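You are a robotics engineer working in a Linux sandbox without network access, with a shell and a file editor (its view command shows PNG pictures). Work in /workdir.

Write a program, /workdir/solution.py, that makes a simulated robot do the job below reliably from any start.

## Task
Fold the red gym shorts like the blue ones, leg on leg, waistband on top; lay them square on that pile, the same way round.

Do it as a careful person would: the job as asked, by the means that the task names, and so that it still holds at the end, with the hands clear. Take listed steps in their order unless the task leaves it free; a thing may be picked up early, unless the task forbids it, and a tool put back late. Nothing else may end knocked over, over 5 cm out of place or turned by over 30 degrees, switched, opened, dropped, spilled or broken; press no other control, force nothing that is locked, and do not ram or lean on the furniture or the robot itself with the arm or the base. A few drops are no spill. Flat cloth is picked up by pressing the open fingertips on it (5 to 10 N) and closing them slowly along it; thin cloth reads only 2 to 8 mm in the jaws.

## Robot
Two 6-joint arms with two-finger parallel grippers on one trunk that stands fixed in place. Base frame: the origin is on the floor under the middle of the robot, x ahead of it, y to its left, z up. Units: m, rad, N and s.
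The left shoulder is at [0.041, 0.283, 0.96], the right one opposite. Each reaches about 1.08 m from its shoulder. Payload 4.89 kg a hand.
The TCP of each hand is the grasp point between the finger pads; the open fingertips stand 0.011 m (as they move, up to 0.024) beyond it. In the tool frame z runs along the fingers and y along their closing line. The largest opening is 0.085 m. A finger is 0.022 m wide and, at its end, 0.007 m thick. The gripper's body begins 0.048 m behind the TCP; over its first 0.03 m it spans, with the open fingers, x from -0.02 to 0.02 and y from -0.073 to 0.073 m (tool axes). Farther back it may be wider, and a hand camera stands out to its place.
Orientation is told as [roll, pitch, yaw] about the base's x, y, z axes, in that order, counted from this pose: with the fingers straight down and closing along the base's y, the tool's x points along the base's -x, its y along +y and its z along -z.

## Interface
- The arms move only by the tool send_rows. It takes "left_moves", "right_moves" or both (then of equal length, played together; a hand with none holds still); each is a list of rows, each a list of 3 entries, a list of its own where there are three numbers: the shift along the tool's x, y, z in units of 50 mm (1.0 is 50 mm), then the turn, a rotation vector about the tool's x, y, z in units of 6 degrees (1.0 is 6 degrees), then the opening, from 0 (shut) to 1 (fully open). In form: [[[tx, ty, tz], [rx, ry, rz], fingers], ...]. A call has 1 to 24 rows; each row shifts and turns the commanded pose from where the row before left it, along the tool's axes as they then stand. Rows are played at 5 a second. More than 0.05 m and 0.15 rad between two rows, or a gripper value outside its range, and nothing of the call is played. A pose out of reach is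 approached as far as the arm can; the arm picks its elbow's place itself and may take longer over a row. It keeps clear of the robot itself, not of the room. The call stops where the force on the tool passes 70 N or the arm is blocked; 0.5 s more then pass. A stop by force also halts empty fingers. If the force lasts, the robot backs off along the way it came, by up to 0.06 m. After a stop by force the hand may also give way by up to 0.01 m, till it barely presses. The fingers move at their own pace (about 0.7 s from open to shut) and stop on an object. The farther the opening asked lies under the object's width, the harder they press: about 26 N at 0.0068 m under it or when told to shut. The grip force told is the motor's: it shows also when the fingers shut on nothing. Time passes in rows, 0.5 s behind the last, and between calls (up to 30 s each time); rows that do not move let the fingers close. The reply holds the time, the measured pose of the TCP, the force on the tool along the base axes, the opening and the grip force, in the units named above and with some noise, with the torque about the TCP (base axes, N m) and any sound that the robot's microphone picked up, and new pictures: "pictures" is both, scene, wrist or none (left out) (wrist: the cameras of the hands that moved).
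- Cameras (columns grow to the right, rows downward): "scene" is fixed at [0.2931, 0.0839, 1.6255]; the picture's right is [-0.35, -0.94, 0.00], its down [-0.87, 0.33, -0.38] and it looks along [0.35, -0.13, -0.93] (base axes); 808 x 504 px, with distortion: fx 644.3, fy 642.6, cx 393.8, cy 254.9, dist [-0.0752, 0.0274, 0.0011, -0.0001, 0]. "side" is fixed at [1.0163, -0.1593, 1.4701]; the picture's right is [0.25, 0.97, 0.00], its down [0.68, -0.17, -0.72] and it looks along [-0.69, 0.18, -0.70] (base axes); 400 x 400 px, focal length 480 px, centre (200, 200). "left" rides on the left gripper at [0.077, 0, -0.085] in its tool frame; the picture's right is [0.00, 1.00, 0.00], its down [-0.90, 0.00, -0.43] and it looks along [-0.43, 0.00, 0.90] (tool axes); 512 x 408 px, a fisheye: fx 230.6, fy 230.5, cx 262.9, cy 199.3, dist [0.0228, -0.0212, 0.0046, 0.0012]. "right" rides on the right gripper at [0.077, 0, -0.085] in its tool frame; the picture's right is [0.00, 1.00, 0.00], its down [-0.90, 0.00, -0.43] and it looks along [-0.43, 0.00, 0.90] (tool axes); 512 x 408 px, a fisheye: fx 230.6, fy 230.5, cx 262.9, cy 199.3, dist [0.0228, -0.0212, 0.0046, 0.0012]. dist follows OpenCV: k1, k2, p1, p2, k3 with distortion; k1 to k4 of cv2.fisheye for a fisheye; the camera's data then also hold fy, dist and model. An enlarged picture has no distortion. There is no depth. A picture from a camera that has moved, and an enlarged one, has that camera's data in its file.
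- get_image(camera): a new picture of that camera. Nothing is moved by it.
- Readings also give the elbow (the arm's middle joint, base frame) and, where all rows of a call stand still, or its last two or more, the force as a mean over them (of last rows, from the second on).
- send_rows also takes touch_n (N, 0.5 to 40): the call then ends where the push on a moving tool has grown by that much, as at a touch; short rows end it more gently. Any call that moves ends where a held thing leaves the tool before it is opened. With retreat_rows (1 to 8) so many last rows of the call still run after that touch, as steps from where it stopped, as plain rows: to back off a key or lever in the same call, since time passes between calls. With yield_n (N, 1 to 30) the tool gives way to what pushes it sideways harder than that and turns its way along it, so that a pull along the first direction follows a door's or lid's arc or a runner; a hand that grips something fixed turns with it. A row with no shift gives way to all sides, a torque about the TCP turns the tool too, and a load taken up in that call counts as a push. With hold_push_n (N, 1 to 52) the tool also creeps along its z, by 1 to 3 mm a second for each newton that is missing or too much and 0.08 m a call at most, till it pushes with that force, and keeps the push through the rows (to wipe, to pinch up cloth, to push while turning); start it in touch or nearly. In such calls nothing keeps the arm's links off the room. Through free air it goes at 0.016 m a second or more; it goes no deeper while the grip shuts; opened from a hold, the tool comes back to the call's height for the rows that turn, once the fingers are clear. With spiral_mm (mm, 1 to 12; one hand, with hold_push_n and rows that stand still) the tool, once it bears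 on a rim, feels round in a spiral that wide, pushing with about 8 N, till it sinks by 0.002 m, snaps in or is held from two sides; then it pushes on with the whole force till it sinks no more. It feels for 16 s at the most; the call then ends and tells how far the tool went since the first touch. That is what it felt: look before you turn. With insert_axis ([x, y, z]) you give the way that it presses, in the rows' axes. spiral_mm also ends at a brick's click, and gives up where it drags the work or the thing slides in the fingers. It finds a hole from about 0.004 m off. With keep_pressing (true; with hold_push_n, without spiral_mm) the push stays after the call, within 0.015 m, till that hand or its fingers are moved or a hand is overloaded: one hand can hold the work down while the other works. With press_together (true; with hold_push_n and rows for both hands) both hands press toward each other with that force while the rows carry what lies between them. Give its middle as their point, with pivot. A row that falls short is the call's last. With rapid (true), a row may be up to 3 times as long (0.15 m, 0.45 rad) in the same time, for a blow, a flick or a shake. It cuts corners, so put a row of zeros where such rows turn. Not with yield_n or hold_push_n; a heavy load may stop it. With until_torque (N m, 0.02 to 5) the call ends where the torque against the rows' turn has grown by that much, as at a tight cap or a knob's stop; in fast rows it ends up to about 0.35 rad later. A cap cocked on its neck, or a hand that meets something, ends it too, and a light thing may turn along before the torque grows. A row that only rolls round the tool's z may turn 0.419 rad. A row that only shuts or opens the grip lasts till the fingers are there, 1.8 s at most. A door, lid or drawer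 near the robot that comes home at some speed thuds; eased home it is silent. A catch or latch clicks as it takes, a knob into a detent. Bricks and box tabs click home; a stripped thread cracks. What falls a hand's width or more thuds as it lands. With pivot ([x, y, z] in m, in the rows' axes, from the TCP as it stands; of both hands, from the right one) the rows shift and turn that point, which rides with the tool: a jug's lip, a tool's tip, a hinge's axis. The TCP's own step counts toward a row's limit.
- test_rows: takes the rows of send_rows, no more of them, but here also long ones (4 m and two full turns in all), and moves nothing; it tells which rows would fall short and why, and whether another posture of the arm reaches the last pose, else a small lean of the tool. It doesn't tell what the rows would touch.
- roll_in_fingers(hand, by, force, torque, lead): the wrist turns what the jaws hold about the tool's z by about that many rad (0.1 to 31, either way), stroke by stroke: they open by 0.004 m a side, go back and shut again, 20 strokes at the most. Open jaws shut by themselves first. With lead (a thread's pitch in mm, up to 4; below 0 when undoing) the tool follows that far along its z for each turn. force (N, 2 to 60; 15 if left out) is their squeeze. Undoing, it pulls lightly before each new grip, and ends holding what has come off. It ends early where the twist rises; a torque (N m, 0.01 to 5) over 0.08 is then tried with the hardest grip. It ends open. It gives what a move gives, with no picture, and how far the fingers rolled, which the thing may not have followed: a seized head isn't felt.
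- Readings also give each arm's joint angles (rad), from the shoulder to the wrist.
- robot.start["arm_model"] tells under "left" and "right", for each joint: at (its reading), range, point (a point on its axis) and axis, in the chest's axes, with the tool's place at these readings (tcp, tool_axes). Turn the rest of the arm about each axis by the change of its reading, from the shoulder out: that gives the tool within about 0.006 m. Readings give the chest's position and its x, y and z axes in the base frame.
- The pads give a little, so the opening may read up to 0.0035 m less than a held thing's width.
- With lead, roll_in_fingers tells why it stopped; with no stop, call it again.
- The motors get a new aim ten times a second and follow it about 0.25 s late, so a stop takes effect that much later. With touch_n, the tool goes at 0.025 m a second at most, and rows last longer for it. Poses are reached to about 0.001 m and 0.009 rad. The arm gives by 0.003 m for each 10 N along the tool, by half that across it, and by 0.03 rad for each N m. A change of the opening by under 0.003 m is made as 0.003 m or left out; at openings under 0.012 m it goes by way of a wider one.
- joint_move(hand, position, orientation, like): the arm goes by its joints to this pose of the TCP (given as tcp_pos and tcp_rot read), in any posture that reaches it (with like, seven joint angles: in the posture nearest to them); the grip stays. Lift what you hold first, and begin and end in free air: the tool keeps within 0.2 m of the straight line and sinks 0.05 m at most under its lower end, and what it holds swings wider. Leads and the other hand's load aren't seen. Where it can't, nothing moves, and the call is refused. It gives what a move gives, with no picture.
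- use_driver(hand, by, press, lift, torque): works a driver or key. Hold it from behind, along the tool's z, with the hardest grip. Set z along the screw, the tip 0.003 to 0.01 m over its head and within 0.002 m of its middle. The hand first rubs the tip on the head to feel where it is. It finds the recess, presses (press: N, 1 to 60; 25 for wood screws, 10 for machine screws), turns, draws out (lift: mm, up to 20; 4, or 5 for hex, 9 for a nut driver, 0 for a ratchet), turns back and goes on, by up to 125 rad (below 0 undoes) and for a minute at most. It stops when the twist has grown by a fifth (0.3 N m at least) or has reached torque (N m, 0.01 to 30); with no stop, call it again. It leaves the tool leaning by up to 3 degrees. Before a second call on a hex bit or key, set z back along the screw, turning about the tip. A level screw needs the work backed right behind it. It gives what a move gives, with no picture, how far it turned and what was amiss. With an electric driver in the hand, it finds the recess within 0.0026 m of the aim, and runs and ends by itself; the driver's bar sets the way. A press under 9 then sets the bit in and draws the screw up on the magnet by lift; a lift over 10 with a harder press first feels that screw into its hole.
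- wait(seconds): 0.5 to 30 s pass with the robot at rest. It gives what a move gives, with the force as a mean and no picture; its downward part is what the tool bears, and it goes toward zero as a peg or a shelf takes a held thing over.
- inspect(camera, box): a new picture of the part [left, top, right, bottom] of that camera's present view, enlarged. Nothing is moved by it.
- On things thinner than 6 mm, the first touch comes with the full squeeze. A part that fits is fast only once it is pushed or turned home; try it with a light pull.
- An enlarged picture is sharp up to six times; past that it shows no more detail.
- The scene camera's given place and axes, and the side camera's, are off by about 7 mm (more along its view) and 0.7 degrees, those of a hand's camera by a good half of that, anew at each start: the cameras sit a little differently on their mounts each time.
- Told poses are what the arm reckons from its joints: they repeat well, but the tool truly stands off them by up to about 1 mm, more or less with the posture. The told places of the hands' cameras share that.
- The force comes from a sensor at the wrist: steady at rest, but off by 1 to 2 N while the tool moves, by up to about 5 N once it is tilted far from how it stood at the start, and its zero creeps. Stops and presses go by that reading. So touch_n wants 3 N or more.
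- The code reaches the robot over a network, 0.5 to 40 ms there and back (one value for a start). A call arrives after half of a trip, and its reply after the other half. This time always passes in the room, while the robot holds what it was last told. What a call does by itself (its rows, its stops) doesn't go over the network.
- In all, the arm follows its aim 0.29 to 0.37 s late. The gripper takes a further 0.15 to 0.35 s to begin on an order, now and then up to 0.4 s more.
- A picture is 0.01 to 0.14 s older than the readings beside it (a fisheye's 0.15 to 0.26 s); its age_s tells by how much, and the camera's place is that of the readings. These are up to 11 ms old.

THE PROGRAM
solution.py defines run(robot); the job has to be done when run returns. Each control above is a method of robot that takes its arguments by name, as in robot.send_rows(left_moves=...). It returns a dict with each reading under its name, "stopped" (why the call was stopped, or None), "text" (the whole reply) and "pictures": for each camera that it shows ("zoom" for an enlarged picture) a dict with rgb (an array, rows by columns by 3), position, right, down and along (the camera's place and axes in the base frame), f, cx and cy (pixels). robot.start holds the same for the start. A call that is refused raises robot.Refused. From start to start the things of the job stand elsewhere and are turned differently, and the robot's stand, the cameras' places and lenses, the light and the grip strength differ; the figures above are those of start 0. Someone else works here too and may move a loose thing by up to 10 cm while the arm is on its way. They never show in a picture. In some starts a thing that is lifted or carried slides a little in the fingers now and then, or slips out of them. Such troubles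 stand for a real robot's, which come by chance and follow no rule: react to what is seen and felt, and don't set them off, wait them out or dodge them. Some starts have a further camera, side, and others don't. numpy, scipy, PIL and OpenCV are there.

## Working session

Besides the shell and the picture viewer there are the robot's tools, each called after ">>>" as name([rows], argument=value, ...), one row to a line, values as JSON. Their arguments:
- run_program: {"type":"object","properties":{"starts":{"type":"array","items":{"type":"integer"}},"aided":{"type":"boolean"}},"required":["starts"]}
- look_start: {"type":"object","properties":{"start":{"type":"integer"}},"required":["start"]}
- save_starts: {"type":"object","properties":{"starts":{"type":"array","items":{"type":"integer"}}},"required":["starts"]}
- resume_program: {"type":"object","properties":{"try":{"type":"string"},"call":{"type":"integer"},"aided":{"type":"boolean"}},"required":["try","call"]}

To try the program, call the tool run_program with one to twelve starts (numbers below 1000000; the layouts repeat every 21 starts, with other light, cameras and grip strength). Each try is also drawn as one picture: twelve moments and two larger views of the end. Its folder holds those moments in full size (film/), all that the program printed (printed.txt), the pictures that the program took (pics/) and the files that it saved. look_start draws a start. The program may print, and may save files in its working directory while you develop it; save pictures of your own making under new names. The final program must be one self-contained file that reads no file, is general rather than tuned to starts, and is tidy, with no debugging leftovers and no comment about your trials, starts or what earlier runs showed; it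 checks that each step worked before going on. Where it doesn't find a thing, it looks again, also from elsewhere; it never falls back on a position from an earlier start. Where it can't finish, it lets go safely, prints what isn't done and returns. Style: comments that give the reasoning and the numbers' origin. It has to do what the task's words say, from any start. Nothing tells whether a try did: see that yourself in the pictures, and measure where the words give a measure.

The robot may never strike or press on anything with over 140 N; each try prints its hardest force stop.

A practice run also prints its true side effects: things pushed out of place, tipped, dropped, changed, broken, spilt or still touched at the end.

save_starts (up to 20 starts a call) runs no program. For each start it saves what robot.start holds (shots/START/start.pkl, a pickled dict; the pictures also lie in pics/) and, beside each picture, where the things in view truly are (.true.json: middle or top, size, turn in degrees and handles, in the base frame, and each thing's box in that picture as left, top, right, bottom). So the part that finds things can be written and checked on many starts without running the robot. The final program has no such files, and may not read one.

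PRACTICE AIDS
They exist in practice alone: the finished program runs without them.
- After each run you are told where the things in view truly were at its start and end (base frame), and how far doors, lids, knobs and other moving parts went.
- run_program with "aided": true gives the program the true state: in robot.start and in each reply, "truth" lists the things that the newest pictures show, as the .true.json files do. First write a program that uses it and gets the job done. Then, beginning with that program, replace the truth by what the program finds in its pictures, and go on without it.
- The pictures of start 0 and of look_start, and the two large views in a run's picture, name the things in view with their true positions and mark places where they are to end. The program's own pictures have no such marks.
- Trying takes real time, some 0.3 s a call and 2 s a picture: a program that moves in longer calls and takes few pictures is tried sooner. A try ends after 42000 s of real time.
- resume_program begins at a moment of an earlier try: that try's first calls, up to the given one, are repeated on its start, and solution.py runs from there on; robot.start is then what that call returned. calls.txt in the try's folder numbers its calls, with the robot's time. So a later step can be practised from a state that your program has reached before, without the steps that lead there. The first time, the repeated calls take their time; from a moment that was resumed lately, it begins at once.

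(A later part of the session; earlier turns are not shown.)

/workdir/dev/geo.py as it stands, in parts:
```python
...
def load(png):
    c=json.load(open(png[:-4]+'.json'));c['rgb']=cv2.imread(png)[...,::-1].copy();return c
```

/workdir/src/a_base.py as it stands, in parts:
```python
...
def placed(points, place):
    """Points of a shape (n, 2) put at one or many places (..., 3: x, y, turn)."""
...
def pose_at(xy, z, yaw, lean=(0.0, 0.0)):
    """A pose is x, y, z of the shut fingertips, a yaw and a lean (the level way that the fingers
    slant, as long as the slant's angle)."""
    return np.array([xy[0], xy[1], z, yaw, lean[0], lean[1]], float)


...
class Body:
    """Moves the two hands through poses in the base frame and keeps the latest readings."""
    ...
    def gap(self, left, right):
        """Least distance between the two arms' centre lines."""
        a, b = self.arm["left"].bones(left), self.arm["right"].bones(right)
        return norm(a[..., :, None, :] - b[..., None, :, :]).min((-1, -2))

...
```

```bash
cd /workdir && cat src/b_bench.py src/b2_pattern.py
```

```text
# ---------------------------------------------------------------- table, eyes and fingers

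PINCH_OPENING = 0.04  # gathers a pleat 20 mm high, about half the length of a finger pad
HOVER = 0.14  # fingertips this far over the table clear the crumpled shorts (0.11 m high)
ARM_GAP = 0.17  # between the arms' centre lines: two wrists of 0.06 m radius and some air


class Bench:
    """Knows the table and the pile on it; looks at the cloth, pinches it up and lets it go."""

    def __init__(self, robot):
        self.robot, self.body = robot, Body(robot)
        self.arm = self.body.arm
        self.lens = {hand: self._in_tool_frame(hand, robot.start["pictures"][hand]) for hand in HANDS}
        self.map = Grid((0.8, 0.0), (0.65, 1.2), 0.008)  # all that the arms can reach
        self.mount_error = {hand: np.zeros(3) for hand in HANDS}
        self.top = None  # the table's height

    def _in_tool_frame(self, hand, camera):
        axes = self.body.axes(hand)
        lens = dict(camera, **{axis: camera[axis] @ axes for axis in ("right", "down", "along")})
        lens["position"] = (camera["position"] - self.body.reading[hand + "_tcp_pos"]) @ axes
        return lens

    def picture(self, hand):
        camera = self.robot.get_image(camera=hand)["pictures"][hand]
        return dict(camera, position=camera["position"] + self.body.axes(hand) @ self.mount_error[hand])

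    # ---- moving about

    def rest(self, hand):
        return pose_at((0.42, 0.58 * SIDE[hand]), self.top + 0.4, 0.0)

    def clash(self, ways):
        """Whether the arms would come too near to each other on these ways."""
        paths = self.body.trace(ways)
        left, right = (paths[hand][::4] if hand in ways else self.body.pose(hand)[None] for hand in HANDS)
        gaps = self.body.gap(left, right)
        return gaps.min() < min(ARM_GAP - 0.015, gaps[0] - 0.005)

    def travel(self, goals, settle=0):
        """Bring empty hands to their goals. An idle hand that is in the way goes to rest."""
        ways = {hand: [goal] for hand, goal in goals.items()}
        if self.clash(ways):
            empty = [hand for hand in HANDS if not self.body.holds(hand)]
            aside = {hand: [self.rest(hand)] for hand in empty}
            if self.clash({**aside, **ways}):
                self.body.move(aside, speed=0.45)
            else:
                ways = {**aside, **ways}
            if self.clash(ways):
                return False
        self.body.move(ways, speed=0.45, settle=settle)
        return all(norm(self.body.pose(hand)[:3] - goal[:3]) < 0.015 for hand, goal in goals.items())

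    # ---- looking

    def viewpoint(self, points, hands):
        """The hand and pose that see all these points of the table from the nearest and steepest."""
        middle = (points.min(0) + points.max(0)) / 2
        spots = np.c_[points, np.full(len(points), self.top)]
        best = (np.inf, None, None)
        for hand in hands:
            heading = self.arm[hand].heading(middle)
            back, ahead, height, turn, slant = (a.reshape(-1, 1) for a in np.meshgrid(
                (0, 0.08, 0.16, 0.26), (-0.04, 0.02, 0.08), np.arange(HOVER, 0.7, 0.06),
                np.linspace(-1.5, 1.5, 7), (0, 0.2, 0.4)))
            yaw = heading + turn
            xy = middle - back * along(heading) + ahead * along(yaw[:, 0])
            poses = np.hstack([xy, self.top + height, yaw, slant * along(heading)])
            poses = poses[(self.arm[hand].slack(poses) > 0) & (poses[:, 0] > 0.35)]
            if not len(poses):
                continue
            axes = tool_axes(poses)
            tcp = poses[:, :3] - TIP * axes[:, :, 2]
            clear = project(self.lens[hand], (spots - tcp[:, None]) @ axes)[2]
            eye = tcp + axes @ self.lens[hand]["position"] - [*middle, self.top]
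            now = self.body.pose(hand)
            cost = 20 * (1 - clear.mean(1)) + eye[:, 2] + norm(eye[:, :2]) / eye[:, 2]
            cost += 0.1 * norm(poses[:, :3] - now[:3]) + 0.02 * np.abs(poses[:, 3] - now[3])
            if self.body.holds(OTHER[hand]):
                pair = {hand: poses, OTHER[hand]: self.body.pose(OTHER[hand])[None]}
                cost += 200 * np.maximum(ARM_GAP + 0.03 - self.body.gap(**pair), 0)
            if cost.min() < best[0]:
                best = (cost.min(), hand, poses[np.argmin(cost)])
        return best[1:]

    def view(self, points, margin, height=0.004):
        """A top view, by an empty hand's camera, of these points and a margin round them."""
        ring = (np.reshape(points, (-1, 1, 2)) + margin * along(np.arange(8) * np.pi / 4)).reshape(-1, 2)
        ring = resampled(cv2.convexHull(ring.astype(np.float32))[:, 0].astype(float), 0.05)
        hand, pose = self.viewpoint(ring, [hand for hand in HANDS if not self.body.holds(hand)])
        if hand is None:
            raise Failed("the shorts lie where no hand's camera can get")
        # Two still rows and the call's own 0.5 s cover the arm's lag (0.37 s) and the picture's age (0.26 s).
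        self.travel({hand: pose}, settle=2)
        grid = Grid((ring.min(0) + ring.max(0)) / 2, np.ptp(ring, axis=0) / 2 + 0.15, 0.002)
        return TopView(self.picture(hand), grid, self.top + height)

    def find(self, colour, points, margin=0.05, height=0.004):
        """The patch of that colour expected round these points; looks again until it is seen whole."""
        for _ in range(4):
            view = self.view(points, margin, height)
            patch = Patch(view, colour(view) & (self.map.sample(self.table, view.grid.points()) > -0.06))
            if patch.area > 0.015 and patch.whole:
                break
            points, margin = (patch.outline, 0.1) if patch.area > 0.015 else (points, margin + 0.2)
        if patch.area < 0.015:  # a third of what the shorts cover in a tight heap
            raise Failed(f"the {colour.__name__} shorts are not to be seen on the table")
        return patch

    def calibrate(self, hand, target):
        """Find how far a hand's camera is off. It looks at the shorts twice from one spot, turned half
        round: its error turns with it, whatever the shape of what it sees."""
        arm, grid = self.arm[hand], Grid(target, 0.35, 0.002)
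        eye = target + min(arm.spare(target, self.top + 0.36, 0.0) - 0.08, 0) * along(arm.heading(target))
        for _ in range(3):
            views, turns = [], []
            for yaw in arm.heading(eye) + np.array([-0.5, 0.5]) * np.pi:
                self.travel({hand: pose_at(eye + self.lens[hand]["position"][0] * along(yaw), self.top + 0.36, yaw)}, 2)
                views.append(TopView(self.picture(hand), grid, self.top + 0.02))
                turns.append(self.body.axes(hand)[:2, :2])
            both = grid.depth(views[0].clear & views[1].clear)
            first, second = (Patch(view, view.red()) for view in views)
            if min(first.area, second.area) < 0.005:
                return
            rim = first.outline[grid.sample(both, first.outline) > 0.03]
            fit = least_squares(lambda shift: second.inside(rim + shift), (0.001, 0.001), loss="soft_l1", f_scale=0.002)
            print("calibrate", hand, fit.x, np.abs(fit.fun).mean(), len(rim))  # DEV
            self.mount_error[hand][:2] += np.linalg.solve(turns[0] - turns[1], fit.x)
            if norm(fit.x) < 0.004:  # repeated until the two views agree, in case the shorts were moved meanwhile
                return

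    def survey(self):
        """Find the table, its height, the pile and the red shorts; returns the shorts' outline."""
        for ahead, aside, slant in ((0.56, 0.3, 0.2), (0.75, 0.35, 0.4), (0.5, 0.6, 0.1)):
            height = self.arm["left"].foot[2] + 0.35  # as high as upright fingers get
            self.body.move({hand: [pose_at((ahead, aside * SIDE[hand]), height, 0.0, (slant, 0.0))]
                            for hand in HANDS}, speed=0.45, settle=2)
            cameras = [self.picture(hand) for hand in HANDS]
            views = [TopView(camera, self.map, height - 0.55) for camera in cameras]
            heaps = [Patch(view, view.red()) for view in views]
            if min(heap.area for heap in heaps) > 0.015:
                break
        else:
            raise Failed("the red shorts are not to be seen; nothing is folded")
        # The two sight lines to the heap cross a little above the table; a touch then gives its height.
        rays = [np.r_[heap.middle, view.height] - view.eye for heap, view in zip(heaps, views)]
        lengths = np.linalg.lstsq(np.stack([rays[0], -rays[1]], 1), views[1].eye - views[0].eye, rcond=None)[0]
        self.top = (views[0].eye + lengths[0] * rays[0])[2] - 0.02
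        self.feel_table(self.chart(cameras))
        return self.chart(cameras).outline

    def chart(self, cameras):
        """Map the table top and its part that the tray leaves free; returns the red patch."""
        views = [TopView(camera, self.map, self.top) for camera in cameras]
        seen = views[0].clear | views[1].clear

        def agreed(masks):
            """What both cameras put at the same place lies at the table's height."""
            return seen & np.all([mask | ~view.clear for mask, view in zip(masks, views)], 0)

        heap = Patch(views[0], agreed([view.red() for view in views]))
        tops = []
        for view in views:
            beside = view.clear & ~view.red() & (heap.depth < -0.02) & (heap.depth > -0.1)
            hue, light = view.yellowness(), view.rgb[..., 0]
            wood = (hue > 0.6 * np.median(hue[beside])) & (light > 0.6 * np.median(light[beside]))
            tops.append(wood | view.red())
        wood = Patch(views[0], ndimage.binary_opening(agreed(tops), iterations=3))
        table = self.map.filled(cv2.convexHull(wood.outline.astype(np.float32))[:, 0])
        self.table = self.map.depth(table)
        pile = Patch(views[0], agreed([view.blue() for view in views]) & (self.table > -0.1))
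        if pile.area < 0.015:
            raise Failed("the blue pile is not to be seen; nothing is folded")
        self.keep_off(pile)
        return heap

    def keep_off(self, pile):
        self.pile = pile
        tray = self.map.filled(cv2.boxPoints(cv2.minAreaRect(pile.outline.astype(np.float32))))
        self.off_tray = -self.map.depth(tray) - 0.025  # the tray's rim stands out by 25 mm
        self.free = np.minimum(self.table, self.off_tray)

    def room(self, points):
        """How far inside the free part of the table the points lie."""
        return self.map.sample(self.free, points)

    def spare(self, hand, points, height=0.0, slant=0.45):
        """Room for a hand over these points: within its reach and 0.33 m clear of the trunk's axis."""
        return np.minimum(self.arm[hand].spare(points, self.top + height, slant), points[..., 0] - 0.33)

    def nearest_hand(self, point):
        return min(HANDS, key=lambda hand: norm(point - self.arm[hand].foot[:2]))

    def feel_table(self, heap):
        hand, points = self.nearest_hand(heap.middle), self.map.points()
        clearance = np.minimum.reduce([self.free, -heap.depth, self.spare(hand, points, slant=0.0) + 0.05])
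        spot = points.reshape(-1, 2)[np.argmax(np.minimum(clearance, 0.12) - 0.05 * norm(points - heap.middle))]
        yaw = self.arm[hand].heading(spot)
        self.body.opening[hand] = PINCH_OPENING
        self.travel({hand: pose_at(spot, self.top + HOVER, yaw)})
        self.body.move({hand: [pose_at(spot, self.top + 0.04, yaw)]})
        if not self.body.move({hand: [pose_at(spot, self.top - 0.07, yaw)]}, touch_n=5):
            raise Failed("the table is not where it was seen; nothing is folded")
        self.top = self.body.pose(hand)[2] + 0.002  # part-open fingers are 2 mm shorter than shut ones
        self.body.move({hand: [pose_at(spot, self.top + HOVER, yaw)]}, speed=0.45)

    def duet(self, left, right, height=0.0, slant=0.45):
        """Room for both hands over these points at once: reach to spare and air between the arms."""
        spots = {"left": left, "right": right}
        rest = np.broadcast_to([self.top + height, 0, 0, 0], left.shape[:-1] + (4,))
        poses = {hand: self.arm[hand].reaching(np.concatenate([spots[hand], rest], -1)) for hand in HANDS}
        reach = [self.spare(hand, spots[hand], height, slant) for hand in HANDS]
        return np.minimum.reduce(reach + [self.body.gap(**poses) - ARM_GAP])

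    def share(self, one, other):
        """Which hands take two points, and with how much room."""
        rooms = self.duet(np.array([one, other]), np.array([other, one]), slant=0.6)
        return (HANDS, HANDS[::-1])[np.argmax(rooms)], rooms.max()

    # ---- pinching

    def pinch_pose(self, hand, point, closing, height=0.0):
        """A pose with both fingertips on the table, closing as nearly along that angle as reach
        allows. They stay level only if the hand slants about its closing line."""
        turn, slant = (a.reshape(-1, 1) for a in np.meshgrid(np.linspace(-1.5, 1.5, 31), np.linspace(-0.6, 0.6, 25)))
        yaw = self.body.wound(hand, point, closing + np.pi / 2 + turn, np.pi)
        z = self.top + height + 0.011 * np.abs(np.sin(slant))  # a slanted finger stands on its edge
        poses = np.hstack([np.tile(point, (len(z), 1)), z, yaw, slant * along(yaw[:, 0])])
        short = np.maximum(0.004 - self.arm[hand].slack(poses), 0)
        return poses[np.argmin(np.abs(turn[:, 0]) + np.abs(slant[:, 0]) + 200 * short)]

    def pinch(self, poses, opening=PINCH_OPENING, force=7):
        """Press the open fingertips on the cloth and shut them. A hand that got less than a full
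        layer lets go again. Tells whether all hold it."""
        body = self.body
        body.opening.update({hand: opening for hand in poses})
        if not self.travel({hand: raised(pose, HOVER) for hand, pose in poses.items()}):
            return False
        by_tray = [hand for hand, pose in poses.items() if self.room(pose[:2]) < 0.02]
        down = {hand: [raised(pose, 0.06 if hand in by_tray else 0.008)] for hand, pose in poses.items()}
        if not body.move(down, speed=0.18):
            for hand in by_tray:
                body.move({hand: [poses[hand]]}, touch_n=4)
            rows = {hand: body.still(hand, 4) for hand in poses}
            body.opening.update({hand: 0.0 for hand in poses})
            body.send({hand: rows[hand] + body.still(hand, 1) for hand in poses}, hold_push_n=force)
        missed = [hand for hand in poses if not body.holds(hand) or body.width(hand) < 0.0013]
        if missed:
            self.let_go(missed)
        return not missed

    def let_go(self, hands, opening=PINCH_OPENING):
        self.body.grip(hands, opening)
        poses = {hand: self.body.pose(hand) for hand in hands}
        self.body.move({hand: [raised(pose, max(self.top + HOVER - pose[2], 0.03))] for hand, pose in poses.items()})


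def raised(pose, by):
    return pose + [0, 0, by, 0, 0, 0]


def lack(have, want):
    """A cost that grows with the square of what is missing."""
    return np.maximum(want - have, 0) ** 2


# ---------------------------------------------------------------- the shorts' cut

# In the shorts' own frame the middle of the waist is the origin and the legs run along -x.
WAIST, HEM, LENGTH, RISE = 0.188, 0.298, 0.462, 0.283  # half widths; lengths to the hems and to the crotch
FLAP, HIP = 0.265, 0.27  # from the waist to the cross fold, and the half width there
HALF = np.array([(0, 0), (0, WAIST), (-0.04, 0.192), (-0.09, 0.22), (-0.16, 0.248), (-FLAP, HIP), (-LENGTH, HEM),
                 (-LENGTH, 0.056), (-0.305, 0.018), (-RISE, 0)])
OPEN = np.vstack([HALF, HALF[-2:0:-1] * [1, -1]])
FOLDED = np.array([(-FLAP, 0), (-FLAP, HIP), (-LENGTH, HEM), (-LENGTH, 0.208), (0.04 - 2 * FLAP, 0.192),
                   (-2 * FLAP, WAIST), (-2 * FLAP, 0)])


class Fit:
    """A shape laid over a patch as well as it goes: its place and how far the outlines differ."""

    def __init__(self, patch, shape, guess=None):
        self.patch, self.shape = patch, shape
        grid = Grid((-0.25, 0), 0.6, 0.003)
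        mask = grid.filled(shape)
        depth, rim, seen = grid.depth(mask), resampled(shape, 0.012), patch.outline[::3]

        def gaps(place):
            return np.r_[patch.inside(placed(rim, place)), grid.sample(depth, unplaced(seen, place))]

        guesses = [guess]
        if guess is None:
            middle = grid.points()[mask].mean(0)
            guesses = [np.r_[patch.middle - placed(middle, (0, 0, turn)), turn] for turn in np.arange(24) * np.pi / 12]
            guesses = sorted(guesses, key=lambda place: np.abs(gaps(place)).mean())[:6]
        best = min((least_squares(gaps, place, loss="soft_l1", f_scale=0.004, x_scale=(1, 1, 4), max_nfev=25)
                    for place in guesses), key=lambda result: result.cost)
        self.place, self.mean, self.worst = best.x, np.abs(best.fun).mean(), np.abs(best.fun).max()

    def at(self, points):
        return placed(points, self.place)

    def way(self, direction):
        return placed(unit(direction), (0, 0, self.place[2]))

    def corner(self, point, outward):
        """The patch's own corner near that corner of the shape."""
        outline = self.patch.outline
        distance = norm(outline - self.at(point))
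        near = outline[distance < distance.min() + 0.05]
        return near[np.argmax(near @ self.way(outward))]

    def edge(self, point, outward):
        """Where the patch's own edge crosses the line through that point of the shape."""
        line = self.at(point) + np.arange(-0.06, 0.06, 0.001)[:, None] * self.way(outward)
        return line[np.argmin(np.abs(self.patch.inside(line)))]
```

```bash
cd /workdir && cat src/c_open.py dev/x2.py dev/res.py dev/rec.py dev/e5.py build.sh buildr.sh
```

```text
# ---------------------------------------------------------------- opening the shorts out

HANG = 0.72  # the longest way through the cloth, corner to corner


class Slipped(Exception):
    """A pinch missed or the cloth left the fingers: look again and go on from what is seen."""


class Job:
    def __init__(self, robot):
        self.bench = Bench(robot)
        self.body = self.bench.body
        self.cloth = None
        self.under = 1  # the side (sign of y) of the leg that stays on the table
        self.goal = None

    def look(self, points, margin=0.05):
        self.cloth = self.bench.find(TopView.red, points, margin)
        return self.cloth

    def look_at_pile(self):
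        pile = self.bench.find(TopView.blue, self.bench.pile.outline, 0.04, 0.034)
        fits = {under: Fit(pile, FOLDED * [1, under]) for under in (1, -1)}
        self.under = min(fits, key=lambda under: fits[under].mean)
        self.goal = fits[self.under]
        self.bench.keep_off(pile)

    def places(self, step=3, turns=36):
        """Places (x, y, turn) all over the free table, for the planners to choose from."""
        points = self.bench.map.points()[::step, ::step].reshape(-1, 2)
        points = points[self.bench.room(points) > 0.02]
        turns = np.arange(turns) * 2 * np.pi / turns
        return np.c_[np.repeat(points, len(turns), 0), np.tile(turns, len(points))]

    def carry(self, *stops, **options):
        """Move the hands that hold the cloth through these stops, and make sure they still hold it."""
        self.body.move({hand: [stop[hand] for stop in stops] for hand in stops[0]}, **options)
        if not all(self.body.holds(hand) for hand in stops[0]):
            raise Slipped

    def pinch_corners(self, corners, closing=None):
        """Pinch a corner with each of these hands; a hand that misses tries wider and farther in."""
        for opening, turn in ((PINCH_OPENING, 0.0), (0.06, 0.0), (0.06, np.pi / 2)):
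            poses = {}
            for hand, corner in corners.items():
                if not self.body.holds(hand):
                    inward = self.cloth.inward(corner)
                    way = angle_of(inward) if closing is None else closing
                    poses[hand] = self.bench.pinch_pose(hand, corner + (opening / 2 + 0.014) * inward, way + turn)
            if self.bench.pinch(poses, opening):
                return
        raise Slipped

    def loose_corners(self, hand):
        """The cloth's corners that lie on the table within that hand's reach, sharpest first."""
        corners = np.array([point for point, _ in self.cloth.corners(widest=3.1)])
        bench = self.bench
        corners = corners[(bench.map.sample(bench.table, corners) > 0.02) & (bench.spare(hand, corners) > -0.02)]
        if not len(corners):
            raise Slipped
        return corners

    def trail(self, holder, taker):
        """Hang the cloth from one hand and draw it out on the table, so that the corner that hung
        lowest lies bare at the far end; the taker pinches that corner."""
        bench, length = self.bench, 0.46
        places = self.places()
        tail, end = places[:, :2], placed((length, 0), places)
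        cost = lack(bench.room(placed([(0, 0), (0.15, 0), (0.3, 0)], places)), 0.18).sum(1)
        cost += lack(bench.room(end), 0.16 if taker == holder else 0.08)
        cost += 20 * (lack(bench.spare(holder, tail, HANG, 1.0), 0.03) + lack(bench.spare(holder, end, 0.3), 0.03))
        cost += 5 * lack(bench.spare(taker, placed([(0, 0), (0.15, 0)], places)), 0.13).sum(1)
        cost += 0.001 * norm(tail - self.body.pose(holder)[:2])
        if taker != holder:
            cost += 0.1 * lack(SIDE[holder] * np.sin(places[:, 2]), 0.5)
        place = places[np.argmin(cost)]
        start, tail, end = self.body.pose(holder), place[:2], placed((length, 0), place)
        self.carry({holder: raised(start, 0.3)}, {holder: pose_at(tail, bench.top + HANG, start[3])}, settle=2)
        heights = (0.3, HOVER) if taker == holder else (0.3,)
        self.carry(*({holder: pose_at(end, bench.top + height, start[3])} for height in heights))
        if taker == holder:
            bench.let_go([holder])
        view = bench.view(placed([(0, 0), (0.2, 0)], place), 0.14)
        self.cloth = Patch(view, view.red())
        if self.cloth.area < 0.005:
            raise Slipped
        corners = self.loose_corners(taker)
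        self.pinch_corners({taker: corners[np.argmin(unplaced(corners, place)[:, 0])]})

    def plan_spread(self, span, shape, next_room):
        """Where to end a two-handed drag along the place's x, and on which side (+1: its y) the left
        hand is. The cloth's shape must lie on the free table and leave room for the next steps."""
        bench, places = self.bench, self.places(2, 72)
        cloth = placed(shape, places)
        common = 3 * lack(bench.room(cloth).min(1), 0.04) + 30 * lack(bench.map.sample(bench.off_tray, cloth), 0.0).sum(1)
        keep = np.argsort(common + lack(bench.spare("left", places[:, :2]), -0.1)
                          + lack(bench.spare("right", places[:, :2]), -0.1))[:12000]
        places, common = places[keep], common[keep]
        hanging = placed([(-LENGTH - DRAG, y) for y in (-0.25, 0, 0.25)], places)
        common += 4 * lack(bench.map.sample(bench.off_tray, hanging).min(1), 0.0)
        common += sum(lack(room, 0.07) + 4 * lack(room, 0.01) for room in next_room(places))
        costs = []
        for side in (1, -1):
            cost = common.copy()
            for x, height, slant in ((-LENGTH - DRAG, LENGTH, 1.0), (0, 0, 0.6)):
                room = bench.duet(*(placed((x, y * side * span / 2), places) for y in (1, -1)), height, slant)
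                cost += lack(room, 0.04) + 10 * lack(room, 0.01)
            costs.append(cost + lack(side * np.cos(places[:, 2]), -0.2))
        k, i = np.unravel_index(np.argmin(costs), (2, len(places)))
        print("spread plan", places[i].round(3), (1, -1)[k], np.min(costs).round(4), "room", bench.room(placed(shape, places[i])).min().round(3), np.round([r[0] for r in next_room(places[i:i+1])], 3))  # DEV
        return places[i], (1, -1)[k]

    def pair(self, place, side, span, x, height):
        """Both hands' poses on a line across a place, turned as that line has turned."""
        now = {hand: self.body.pose(hand) for hand in HANDS}
        turn = wrap(place[2] + (side - 1) * np.pi / 2) - wrap(angle_of(now["left"] - now["right"]) - np.pi / 2)
        poses = {}
        for hand in HANDS:
            xy = placed((x, side * SIDE[hand] * span / 2), place)
            heading = self.body.arm[hand].heading(xy)
            poses[hand] = pose_at(xy, self.bench.top + height, np.clip(now[hand][3] + turn, heading - 2.8, heading + 2.8))
        return poses

    def swing(self, first, last):
        """Stops between two pairs of poses that turn the line between the hands without slackening it."""
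        lines = [pair["left"][:2] - pair["right"][:2] for pair in (first, last)]
        turns = [wrap(angle_of(line) - np.pi / 2) + np.pi / 2 for line in lines]
        for share in np.linspace(0, 1, 7):
            stop = {hand: first[hand] + share * (last[hand] - first[hand]) for hand in HANDS}
            middle = (stop["left"][:2] + stop["right"][:2]) / 2
            half = np.interp(share, (0, 1), norm(np.array(lines))) / 2 * along(np.interp(share, (0, 1), turns))
            yield {hand: np.r_[middle + SIDE[hand] * half, stop[hand][2:]] for hand in HANDS}

    def span(self):
        return norm(self.body.pose("left")[:3] - self.body.pose("right")[:3])

    def spread(self, shape, next_room, widen=None):
        """Hang the cloth between both hands and draw it onto the table from its lower edge on."""
        span = self.span()
        place, side = self.plan_spread(widen or span, shape, next_room)
        now = {hand: self.body.pose(hand) for hand in HANDS}
        up = {hand: pose_at(pose, self.bench.top + 0.4, pose[3]) for hand, pose in now.items()}
        self.carry(*self.swing(up, self.pair(place, side, span, -LENGTH - DRAG, LENGTH + 0.03)), settle=2)
        if widen:
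            self.carry(self.pair(place, side, widen, -LENGTH - DRAG, LENGTH + 0.03), touch_n=4)
            span = self.span() - 0.01
        way = ((0.06 - LENGTH, LENGTH - 0.08), (-0.07, 0.04), (-0.025, 0.012))
        self.carry(*(self.pair(place, side, span, x, height) for x, height in way), speed=0.2)
        self.bench.let_go(HANDS)
        self.look(placed(shape, place))
        return place

    def spread_by_hems(self):
        hand = self.bench.nearest_hand(self.cloth.middle)
        self.pinch_corners({hand: self.loose_corners(hand)[0]})
        self.trail(hand, hand)
        self.trail(hand, OTHER[hand])

        def waist_room(places):
            one, other = (placed((0.03 - LENGTH, y), places) for y in (WAIST, -WAIST))
            return [np.maximum(self.bench.duet(one, other), self.bench.duet(other, one)) - 0.03]

        shape = resampled(np.array([(0, 0.3), (0, -0.3), (-LENGTH, -0.2), (-LENGTH, 0.2)]), 0.1)
        return self.spread(shape, waist_room, widen=0.58)

    def spread_by_waist(self, corners, closing=None):
        hands, room = self.bench.share(*corners)
        print("share", hands, room)  # DEV
        if room < -0.01:
            raise Slipped
        self.pinch_corners(dict(zip(hands, corners)), closing)
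        shape = np.vstack([OPEN, resampled(OPEN, 0.12), FOLDED[-2:] * [1, self.under] + [0.03, 0]])
        return self.spread(shape, self.folding_room)

    def folding_room(self, places):
        """Room for the hands in each later step, if the shorts are spread at these places."""
        bench = self.bench
        one_way, other_way = [], []
        for side in (1, -1):
            waist, hem = placed((-0.025, side * (WAIST - 0.025)), places), placed((0.025 - LENGTH, side * (HEM - 0.025)), places)
            one_way.append(bench.duet(waist, hem))
            other_way.append(bench.duet(hem, waist))
        band = placed([(0, self.under * WAIST / 2), (-2 * FLAP, self.under * WAIST / 2)], places)
        handle = (-FLAP, self.under * 0.13)
        return [np.maximum(np.minimum(*one_way), np.minimum(*other_way)),
                np.maximum(*(bench.spare(hand, band, slant=0.2).min(1) for hand in HANDS)),
                bench.spare(bench.nearest_hand(self.goal.at(handle)), placed(handle, places), slant=0.2)]

    # ---- folding

    def turn_over(self, targets, rise, height):
        """Carry what the hands hold over to the targets, on half ellipses."""
        starts = {hand: self.body.pose(hand) for hand in targets}
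        stops = []
        for angle in np.linspace(0, np.pi, 13)[1:]:
            share = (1 - np.cos(angle)) / 2
            stops.append({})
            for hand, start in starts.items():
                end = pose_at(targets[hand], self.bench.top + height, start[3])
                lift = rise * norm(end[:2] - start[:2]) / 2 * np.sin(angle)
                stops[-1][hand] = raised(start + share * (end - start), lift)
        self.carry(*stops, speed=0.2)
        self.bench.let_go(list(targets))

    def fold_legs(self, fit, closing=None, height=0.015, rise=0.8):
        ends = [((0, WAIST), (1, 1)), ((-LENGTH, HEM), (-1, 1))]
        moving, staying = ([fit.corner(np.multiply(point, (1, side)), np.multiply(out, (1, side))) for point, out in ends]
                           for side in (-self.under, self.under))
        hands, room = self.bench.share(*moving)
        print("share", hands, room, self.bench.share(*staying))  # DEV
        self.pinch_corners(dict(zip(hands, moving)), closing)
        targets = {}
        for hand, corner, twin in zip(hands, moving, staying):
            inset = unplaced(self.body.pose(hand)[:2], np.r_[corner, fit.place[2]])
            targets[hand] = placed(inset * [1, -1] - [0, 0.015 * self.under], np.r_[twin, fit.place[2]])
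        self.turn_over(targets, rise, height)
        self.look(fit.at(HALF * [1, self.under]))


DRAG = 0.03

def main(robot):
    j,b,body,seen=resumed(robot,'009_start10');c=seen(73)
    for h in HANDS: b.calibrate(h,c.middle)
    print('RES mount',b.mount_error)
    fit=Fit(j.look(c.outline,0.03),HALF);print('RES',fit.place,fit.corner((0,WAIST),(1,1)),fit.corner((-LENGTH,HEM),(-1,1)),T(robot))
    x=fit.way((1,0));y=fit.way((0,1));ay=angle_of(y)
    # pin with the left, sweep with the right
    body.opening.update(left=0.04,right=0.07);z=b.top+0.0065-shorter(0.07)
    yl=b.arm['left'].swivel(c.middle)+wrap(ay-b.arm['left'].swivel(c.middle)+1)-1;yr=body.wound('right',c.middle,ay+np.pi)
    pin=pose_at(fit.at((-0.12,0.03)),b.top+0.002,yl+np.pi);a=fit.at((-0.25,0.16));e=fit.at((-0.24,0.29))
    print('gap',body.gap(pin,pose_at(a,z,yr)))
    assert b.travel({'left':raised(pin,0.05),'right':pose_at(a,z+0.05,yr)})
    body.move({'left':[raised(pin,-0.002)],'right':[pose_at(a,z,yr)]},speed=0.1)
    body.move({'right':[pose_at(e,z,yr),pose_at(e+0.02*y,z+0.08,yr)]},speed=0.1)
    b.let_go(['left'])
    fit=Fit(j.look(j.cloth.outline,0.03),HALF,fit.place)
    K=fit.edge((-FLAP+0.02,0),(0,-1))-0.02*x+0.016*y;S=fit.edge((-FLAP,HIP),(0,1))-0.02*y
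    ok=b.pinch({'left':pose_at(K,b.top+0.002,yl),'right':pose_at(S,b.top+0.002,yr)},0.045,10);print('RES',ok,body.width('left'),body.width('right'))
    span=norm(K-S);P={h:body.pose(h) for h in HANDS};zp=b.top+0.036
    up={h:raised(P[h],0.33) for h in HANDS}
    j.carry(up,speed=0.15,settle=2);robot.get_image(camera='side')
    fw=j.goal.way((1,0));diag=j.goal.way((0.115,0.14))
    end={'right':j.goal.at((-FLAP-0.015,0.018)),'left':j.goal.at((-FLAP-0.015,0.018+span))}
    dl=next(d for d in np.arange(0,0.4,0.005) if b.spare('right',end['right']-d*diag,0.05,0.45)>0);print('RES delta',dl)
    turn=wrap(angle_of(fw)-angle_of(-x))
    at=lambda back,hz:{h:pose_at(end[h]-dl*diag-back*fw,zp+hz,P[h][3]+turn) for h in HANDS}
    j.carry(*j.swing(up,at(0.265,0.28)),speed=0.2,settle=2);robot.get_image(camera='side')
    j.carry(at(0.235,0.22),at(0.04,0.035),at(0,0.014),speed=0.15);robot.get_image(camera='side')
    b.let_go(['right'],0.045);b.travel({'right':b.rest('right')});robot.get_image(camera='side')
    p=body.pose('left')
    j.carry({'left':raised(p,0.01)},{'left':pose_at(end['left'],zp+0.02,p[3])},speed=0.1)
    b.let_go(['left'],0.045);robot.get_image(camera='side')
    j.cloth=b.find(TopView.red,j.goal.at(FOLDED),0.05,0.042)

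def T(robot): return np.array(robot.T['own_corners'])
def resumed(robot,src):
    d=f'/workdir/runs/{src}/my/';now=robot.start
    robot.start=pickle.load(open(d+'start.pkl','rb'));j=Job(robot);b=j.bench;robot.start=now;j.body.reading=now
    import re
    b.top=float(re.search(r'[lr]\[[^,]*,[^,]*, ([\d.]*)\]',[l for l in open(d+'../log.txt') if 'feel_table' in l and 'touch_n' in l][0]).group(1))-TIP+0.002
    P=lambda n:list(pickle.load(open(d+f'{n:03d}.pkl','rb'))['pictures'].values())[0]
    b.chart([P(2),P(3)])
    v=TopView(P(9),Grid(b.pile.middle,0.35,0.002),b.top+0.034);pile=Patch(v,v.blue());j.goal=Fit(pile,FOLDED);b.keep_off(pile)
    for h in HANDS: j.body.opening[h]=min(now[h+'_grip_width'],.085) if now[h+'_grip_width']>0.015 else 0.0
    def seen(n,src2=src):
        c=list(pickle.load(open(f'/workdir/runs/{src2}/my/{n:03d}.pkl','rb'))['pictures'].values())[0]
        v=TopView(c,Grid(c['position'][:2],0.7,0.002),b.top+0.004);j.cloth=Patch(v,v.red());return j.cloth
    print('top',b.top)
    return j,b,j.body,seen
def shorter(w): return 0.057-np.sqrt(0.057**2-(w/2-0.006)**2)


# ======== dev recorder (not part of the final program)
import os, pickle, sys, time, traceback
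class Rec:
    def __init__(s, robot):
        s.r=robot; s.start=robot.start; s.Refused=robot.Refused; s.n=0; s.t0=time.time(); s.T=None; s.all={}
        os.makedirs('my',exist_ok=True); s.note(robot.start)
        pickle.dump(robot.start,open('my/start.pkl','wb'))
    def note(s,o):
        for t in o.get('truth',[]) or []:
            if t['name'].startswith('red'): s.T=t
    def __getattr__(s,name):
        def f(**k):
            s.n+=1
            o=getattr(s.r,name)(**k); s.note(o)
            st='>'.join(x.name for x in traceback.extract_stack()[:-1] if x.filename.endswith('solution.py') and x.name not in('run','send','move','main','<listcomp>'))
            opt={a:b for a,b in k.items() if not a.endswith('_moves')}
            if name=='send_rows':
                hs=[h for h in HANDS if h+'_moves' in k]
                print(f"#{s.n} t={o['t']} w={time.time()-s.t0:.0f} {st} n={len(k[hs[0]+'_moves'])} {opt or ''}",*[f"{h[0]}{np.round(o[h+'_tcp_pos'],3).tolist()} F{o[h+'_contact_force']} M{o.get(h+'_moment')} w{o[h+'_grip_width']}" for h in hs],('STOP '+o['stopped'][:110]) if o['stopped'] else '')
                extra=[l for l in o['text'].split('\n') if not l.startswith(('t:','left_','right_','chest','left joints','right joints','stopped'))]
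                if extra: print('    EXTRA',extra)
            else: print(f"#{s.n} {name} {st} {opt}")
            if o.get('pictures'):
                pickle.dump(dict(pictures=o['pictures'],truth=o.get('truth'),stack=st),open(f'my/{s.n:03d}.pkl','wb'))
            if name=='send_rows' and o.get('truth') and s.T: print('    TRUE',s.T['own_corners'],s.T['neck'],s.T['lies_open'],s.T['top_z'])
            sys.stdout.flush()
            return o
        return f
def run(robot):
    keep=sys.stdout; sys.stdout=open('log.txt','w')
    try: main(Rec(robot))
    except Exception: traceback.print_exc(file=sys.stdout); print('CRASH',traceback.format_exc()[-300:],file=keep)
    finally: sys.stdout.flush(); sys.stdout=keep
START=int(os.getcwd().split('start')[-1].split('_')[0]) if 'start' in os.getcwd() else 0

def T(robot): return np.array(robot.T['own_corners'])
def edge_pinch(j,hand,edge,inward,opening,outside,tilt,force,layers,along_edge=False):
    b=j.bench
    p=edge+(0.02 if along_edge else opening/2-outside)*inward
    pose=b.pinch_pose(hand,p,angle_of(inward)+along_edge*np.pi/2,layers*0.0017-0.002-(0.004 if opening>0.065 else 0))
    pose[4:]+=tilt*inward
    ok=b.pinch({hand:pose},opening,force)
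    return ok
TESTS=[dict(opening=.04,outside=-.008,tilt=0,force=7),dict(opening=.07,outside=-.008,tilt=0,force=10),
       dict(opening=.05,outside=.006,tilt=0,force=7),dict(opening=.05,outside=.006,tilt=.09,force=7),
       dict(opening=.07,outside=.006,tilt=.15,force=10),dict(opening=.06,outside=0,tilt=0,force=5,along_edge=True),
       dict(opening=.07,outside=.006,tilt=.06,force=18),dict(opening=.06,outside=-.008,tilt=0,force=20)]
def main(robot):
    j=Job(robot);b=j.bench;body=j.body
    carry0=j.carry
    def carry(*stops,**k):
        carry0(*stops,**k)
        if k.get('settle') and not FAKE and (len(stops[0])==2 or spreads):
            robot.get_image(camera='side' if 'side' in robot.start['pictures'] else 'scene')
    j.carry=carry
    idx=ORDER.index(START) if START in ORDER else 0
    o=b.survey();j.look_at_pile();print('pile',j.under,j.goal.place,j.goal.mean,j.goal.worst);j.look(o)
    spreads=0;fit=None
    for attempt in range(6):
        try:
            C=T(robot)[2:,:2];d=j.cloth.inside(C);print('RES waist',d.round(3),norm(C[0]-C[1]).round(3),robot.T['lies_open'])
            fit=Fit(j.cloth,OPEN);print('RES fit',fit.place.round(3),round(fit.mean,4),round(fit.worst,4))
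            if fit.worst<0.025 or (spreads>=2 and fit.worst<0.06) or spreads>=3: break
            if attempt and d.max()<0.02 and norm(C[0]-C[1])>0.22 or (FAKE and attempt):
                v=(idx+spreads)%3;print('RES spread variant',v);spreads+=1
                if FAKE: C=np.array([fit.at((0,.18)),fit.at((0,-.18))]);j.cloth.inward=lambda p:unit(j.cloth.middle-p)
                j.spread_by_waist(C,[None,angle_of(C[0]-C[1]),angle_of(C[0]-C[1])+np.pi/2][v])
            else: j.spread_by_hems()
        except Slipped:
            print('RES slipped');b.let_go(HANDS);j.look(j.cloth.outline,0.2)
    if not FAKE and fit.worst>0.08: return
    v=idx%3;h=(0.012,0.035)[idx//3%2];print('RES fold1 variant',v,h)
    j.fold_legs(fit,[None,fit.place[2],fit.place[2]+np.pi/2][v],h)
    u=j.under
    def tests(shape,point,out,ks,layers,fit):
        for n,k in enumerate(ks):
            fit=Fit(j.cloth,shape*[1,u],fit.place);print('RES fit',fit.place.round(3),round(fit.mean,4),round(fit.worst,4))
            e=fit.edge(point,out);inward=-fit.way(out)
            hand=b.nearest_hand(j.goal.at(point)) if layers==4 else max(HANDS,key=lambda h:b.spare(h,fit.at([(0,.09),(-.53,.09)])).min())
            ok=edge_pinch(j,hand,e,inward,layers=layers,**TESTS[k]);w=body.width(hand)
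            if ok:
                p=body.pose(hand);body.move({hand:[raised(p,0.06)]},speed=0.15)
                print('RES test',layers,k,'w',w,body.width(hand),'z',T(robot)[:,2],robot.T['neck'][2])
                robot.get_image(camera=hand)
                if n>=len(ks)-2 and (w>0.004 or (layers==2 and T(robot)[2:,2].min()>b.top+0.008)) or n==len(ks)-1: return hand,fit,e,p
                body.move({hand:[p]},speed=0.15);b.let_go([hand],TESTS[k]['opening'])
            else: print('RES test',layers,k,'missed')
            j.look(j.cloth.outline)
        return None,fit,e,None
    hand,fit,e,p=tests(HALF,(0,u*WAIST/2),(1,0),[idx%8,(idx+3)%8,3,4],2,fit)
    if hand is None: return
    j.turn_over({hand:e-(2*FLAP-0.04)*fit.way((1,0))},0.7,0.02)
    j.look(fit.at(FOLDED*[1,u]))
    hand,fit,e,p=tests(FOLDED,(-FLAP,u*0.13),(1,0),[(idx+1)%8,3+idx%2,6],4,fit)
    if hand is None: return
    own=unplaced(p[:2],fit.place);end=j.goal.at(own);fw=j.goal.way((1,0));yaw=p[3]+wrap(j.goal.place[2]-fit.place[2])
    yaw=body.wound(hand,end,yaw);z=b.top+0.036
    b.travel({OTHER[hand]:b.rest(OTHER[hand])})
    j.carry({hand:pose_at(p[:2]-0.1*fit.way((1,0)),z+0.3,p[3])},{hand:pose_at(end-0.3*fw,z+0.3,yaw)},settle=2)
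    j.carry({hand:pose_at(end-0.27*fw,z+0.22,yaw)},{hand:pose_at(end-0.05*fw,z+0.04,yaw)},{hand:pose_at(end,z+0.015,yaw)},speed=0.15)
    b.let_go([hand],0.06)
    j.cloth=b.find(TopView.red,j.goal.at(FOLDED),0.05,0.042)
    fit=Fit(j.cloth,FOLDED*[1,u],j.goal.place);print('RES final',fit.place-j.goal.place,fit.mean,fit.worst)
ORDER=[0,3,7,6,8,10,11,13,15,16,18,14]
FAKE='fk' in os.getcwd()
#!/bin/sh
cat src/a_base.py src/b_bench.py src/b2_pattern.py src/c_open.py dev/rec.py dev/$1.py > solution.py
#!/bin/sh
cat src/a_base.py src/b_bench.py src/b2_pattern.py src/c_open.py dev/rec.py dev/res.py dev/$1.py > solution.py
```

```bash
cd /workdir && cat dev/sheet.py dev/fake.py dev/try.py && ls runs | tail -30
```

```text
# sheet.py out size half run:start[:indices] ...   top views of the recorded pictures, true corners marked
import os,sys,glob,pickle
exec(open('/workdir/src/a_base.py').read())
out,S,half=sys.argv[1],int(sys.argv[2]),float(sys.argv[3]);cols=int(sys.argv[4])
rows=[]
for a in sys.argv[5:]:
    a=a.split(':');fs=sorted(glob.glob(f'/workdir/runs/{int(a[0]):03d}_start{a[1]}/my/[0-9]*.pkl'))
    if len(a)>2:
        if a[2].startswith('#'): fs=[f for f in fs if str(int(f[-7:-4])) in a[2][1:].split(',')]
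        elif a[2][0].isalpha(): fs=[f for f in fs if a[2] in pickle.load(open(f,'rb'))['stack']]
        else: fs=eval('fs['+a[2].replace('..',':')+']')
    ims=[]
    for f in fs if isinstance(fs,list) else [fs]:
        d=pickle.load(open(f,'rb'));cam=list(d['pictures'].values())[0]
        if list(d['pictures'])[0] not in HANDS:
            if 'ALL' in os.environ:
                im=cam['rgb'][...,::-1];k=S/max(im.shape);im=cv2.resize(im,None,fx=k,fy=k,interpolation=cv2.INTER_AREA);im=np.pad(im,((0,S-im.shape[0]),(0,S-im.shape[1]),(0,0)))
                cv2.putText(im,a[1]+'#'+f[-7:-4],(4,14),0,0.45,(255,255,255),1);ims.append(im)
            continue
        T=[t for t in d['truth'] or [] if t['name'].startswith('red')]
        v=TopView(cam,Grid((0.8,0),(0.65,1.2),0.01),0.754);p=Patch(v,v.red())
        c=T[0]['centre'][:2] if T else (p.middle if p.area else cam['position'][:2])
        g=Grid(c,half,2*half/S);v=TopView(cam,g,0.754)
        im=v.rgb.astype(np.uint8)[::-1,::-1,::-1].copy()
        if T:
            for k,q in enumerate(T[0]['own_corners']+[T[0]['neck']]):
                q=np.array(q);e=cam['position'];q=e+(q-e)*(e[2]-0.754)/max(e[2]-q[2],0.01)
                ij=(S-1-(q[:2]-g.corner)/g.cell).round().astype(int)
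                cv2.circle(im,(int(ij[1]),int(ij[0])),3,[(0,255,0),(0,160,0),(255,255,0),(255,0,0),(255,255,255)][k],1)
        cv2.putText(im,a[1]+'#'+f[-7:-4],(4,14),0,0.45,(255,255,255),2);cv2.putText(im,a[1]+'#'+f[-7:-4],(4,14),0,0.45,(0,0,0),1);ims.append(im)
    rows.append(ims)
if cols: al=sum(rows,[]);rows=[al[i:i+cols] for i in range(0,len(al),cols)]
rows=[np.hstack(r) for r in rows if r];W=max(r.shape[1] for r in rows)
cv2.imwrite(out,np.vstack([np.pad(r,((0,0),(0,W-r.shape[1]),(0,0))) for r in rows]))
"""Kinematic stand-in for the robot: textured table, no cloth physics. Catches crashes and bad rows."""
import pickle,numpy as np,cv2,sys,os,time
from scipy.spatial.transform import Rotation as Ro
class Fake:
    class Refused(Exception):pass
    def __init__(s,i,G):
        s.G=G;S=pickle.load(open(f'/workdir/runs/007_start{i}/survey.pkl','rb'))[0]
        s.start=dict(S);s.start['arm_model']=pickle.load(open('/workdir/shots/0/start.pkl','rb'))['arm_model']
        s.grid=G['Grid']((0.8,0),(0.8,1.3),0.003);c=S['truth'][0]['centre']
        s.tex=G['TopView'](S['pictures']['left' if c[1]>-0.1 and i!=7 else 'right'],s.grid,0.75).rgb
        s.p={h:np.array(S[h+'_tcp_pos']) for h in G['HANDS']};s.R={h:Ro.from_euler('xyz',S[h+'_tcp_rot']).as_matrix()@G['FINGERS_DOWN'] for h in s.p}
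        s.w={h:0.085 for h in s.p};s.t=0
        s.cam={h:{k:((S['pictures'][h][k]-(s.p[h] if k=='position' else 0))@s.R[h]) for k in('position','right','down','along')} for h in s.p}
        s.body=G['Body'](s)
    def reply(s,st=None,pics={}):
        o=dict(stopped=st,text='t:',t=round(s.t,1),pictures=pics,truth=s.start['truth'])
        for h in s.p:
            o[h+'_tcp_pos']=s.p[h].round(4).tolist();o[h+'_tcp_rot']=Ro.from_matrix(s.R[h]@s.G['FINGERS_DOWN']).as_euler('xyz').round(3).tolist()
            o[h+'_grip_width']=round(s.w[h],4);o[h+'_contact_force']=[0,0,0]
        return o
    def send_rows(s,**k):
        hs=[h for h in s.p if h+'_moves' in k];n=len(k[hs[0]+'_moves']);assert 1<=n<=24 and all(len(k[h+'_moves'])==n for h in hs)
        m=3 if k.get('rapid') else 1;s.t+=0.5+n/5;worst=1;gap=1
        for i in range(n):
            for h in hs:
                t,r,g=k[h+'_moves'][i];t=np.array(t)*.05;r=np.radians(r)*6
                assert np.linalg.norm(t)<=.05*m and np.linalg.norm(r)<=.15*m and 0<=g<=1,(t,r,g)
                s.p[h]=s.p[h]+s.R[h]@t;s.R[h]=s.R[h]@Ro.from_rotvec(r).as_matrix();s.w[h]=max(g*.085,.003)
                if k.get('touch_n') and s.p[h][2]<0.772: s.p[h][2]=0.772;return s.reply('touch')
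                if s.p[h][2]<0.765: print('LOW!',s.p[h])
            s.body.reading=s.reply()
            worst=min(worst,*[s.body.arm[h].slack(s.body.pose(h)) for h in hs]);gap=min(gap,s.body.gap(s.body.pose('left'),s.body.pose('right')))
            if k.get('touch_n') and len(hs)==2 and np.linalg.norm(s.p['left']-s.p['right'])>0.62: return s.reply('touch')
        if worst<-0.006 or gap<0.15: print('WARN slack %.3f gap %.3f'%(worst,gap))
        return s.reply()
    def get_image(s,camera):
        if camera not in s.p: return s.reply()
        h=camera;c=dict(s.start['pictures'][h])
        for k,v in s.cam[h].items(): c[k]=s.R[h]@v+(s.p[h] if k=='position' else 0)
        v,u=np.indices((408,512));x=(u-c['cx'])/c['f'];y=(v-c['cy'])/c['fy'];td=np.hypot(x,y)+1e-9;th=td.copy();k=c['dist']
        for _ in range(4): a=th*th;th=td/(1+a*(k[0]+a*(k[1]+a*(k[2]+a*k[3]))))
        d=(np.sin(th)*x/td)[...,None]*c['right']+(np.sin(th)*y/td)[...,None]*c['down']+np.cos(th)[...,None]*c['along']
        P=c['position'][:2]+d[...,:2]*((c['position'][2]-.75)/np.maximum(-d[...,2],.01))[...,None]
        q=((P-s.grid.corner)/s.grid.cell).astype(np.float32)
        im=cv2.remap(s.tex,q[...,1],q[...,0],1).astype(np.uint8);o=c['rgb'];m=(o.max(2)<70)&(v>230);im[m]=o[m];c['rgb']=im
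        return s.reply(pics={h:c})
if __name__=='__main__':
    os.makedirs('/tmp/fk',exist_ok=True);os.chdir('/tmp/fk')
    G={};exec(compile(open('/workdir/solution.py').read(),'solution.py','exec'),G)
    for i in map(int,sys.argv[1:]):
        t=time.time();G['run'](Fake(i,G));print('==',i,round(time.time()-t,1),flush=True);os.system("grep -v '^#\\|TRUE' log.txt; grep '^#.* t=' log.txt|tail -1|cut -c1-40")
import sys,os,pickle;sys.path.insert(0,'/workdir/dev')
from fake import Fake
os.makedirs('/tmp/fk',exist_ok=True);os.chdir('/tmp/fk');G={};exec(compile(open('/workdir/solution.py').read(),'solution.py','exec'),G);G['run'](Fake(8,G));os.system("grep -v '^#\\|TRUE' log.txt|tail -12|cut -c1-200; grep '^#.* t=' log.txt|tail -1|cut -c1-40")
007_start7
007_start8
007_start9
008_start0
008_start1
008_start11
008_start14
008_start16
008_start19
008_start2
008_start3
008_start5
008_start7
008_start8
008_start9
009_start0
009_start10
009_start11
009_start13
009_start14
009_start15
009_start16
009_start18
009_start3
009_start6
009_start7
009_start8
010_start10
011_start11
012_start10
```

View /workdir/start0/pics/000_scene.png

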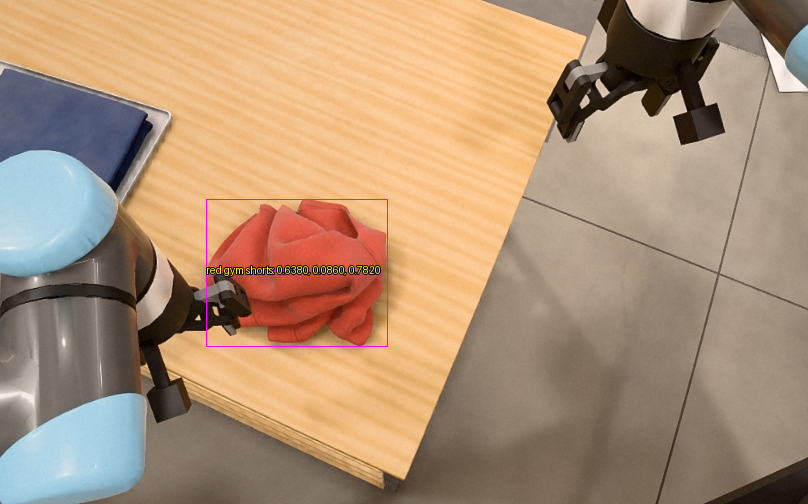

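```bash
cd /workdir && cat > /tmp/g.py <<'E'
import pickle,sys
exec(open('/workdir/src/a_base.py').read())
class R: pass
r=R();r.start=pickle.load(open('/workdir/runs/009_start10/my/start.pkl','rb'))
body=Body(r)
pl=[0.674,0.36,1.696]
for pin,a in [((-0.12,0.03),(-0.25,0.16)),((-0.3,0.03),(-0.2,0.17)),((-0.38,0.08),(-0.2,0.17))]:
  print(placed(pin,pl),placed(a,pl),body.gap(pose_at(placed(pin,pl),0.75,0),pose_at(placed(a,pl),0.75,0)),body.gap(pose_at(placed(a,pl),0.75,0),pose_at(placed(pin,pl),0.75,0)))
K,S=placed((-0.265,0.016),pl),placed((-0.265,0.25),pl)
print(K,S,body.gap(pose_at(K,0.75,0),pose_at(S,0.75,0)),body.gap(pose_at(S,0.75,0),pose_at(K,0.75,0)))
print([ (t['name'],t.get('centre')) for t in r.start['truth']])
E
python /tmp/g.py; ALL=1 python dev/sheet.py pics/a.png 330 0.45 4 '9:10:#58,73' '9:16:#83' '9:11:#79'
```

```text
[0.65922005 0.23719303] [0.54647164 0.09197665] 0.1538399684682444 0.08945781615344248
[0.68169788 0.05860202] [0.53030608 0.14033649] 0.07491328906835915 0.14289173264388913
[ 0.64207941 -0.0270156 ] [0.53030608 0.14033649] 0.04741966394900493 0.20124611797498107
[0.6912176  0.09507632] [0.45904929 0.06585515] 0.14785060930998278 0.14677655532134573
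[('red gym shorts', [0.658, -0.013, 0.782])]
```

View /workdir/pics/a.png

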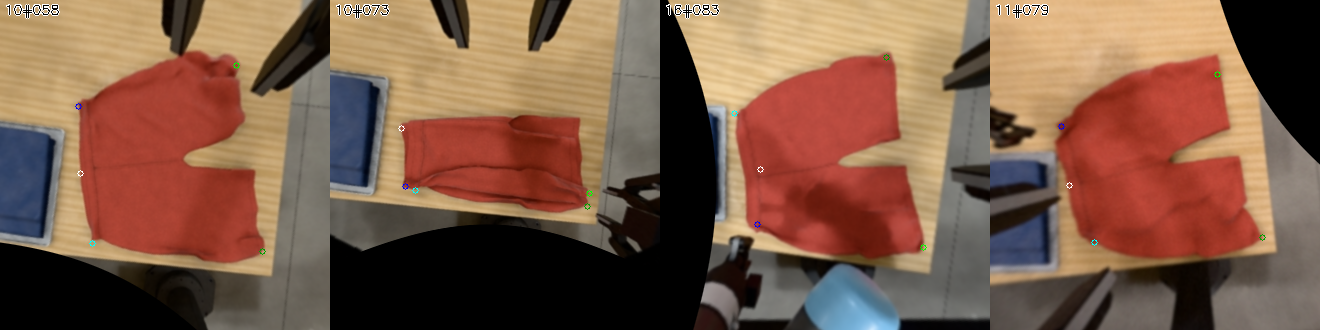

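```bash
cd /workdir && ls runs/*/pics/*zoom* | head -20; python dev/sheet.py pics/a.png 300 0.4 6 9:0:spread\>look 9:3:spread\>look 9:6:spread\>look 9:7:spread\>look 9:8:spread\>look 9:10:spread\>look 9:11:spread\>look 9:13:spread\>look 9:14:spread\>look 9:15:spread\>look 9:16:spread\>look 9:18:spread\>look
```

```text
runs/003_start1/pics/001_zoom.png
runs/003_start1/pics/002_zoom.png
runs/003_start1/pics/003_zoom.png
```

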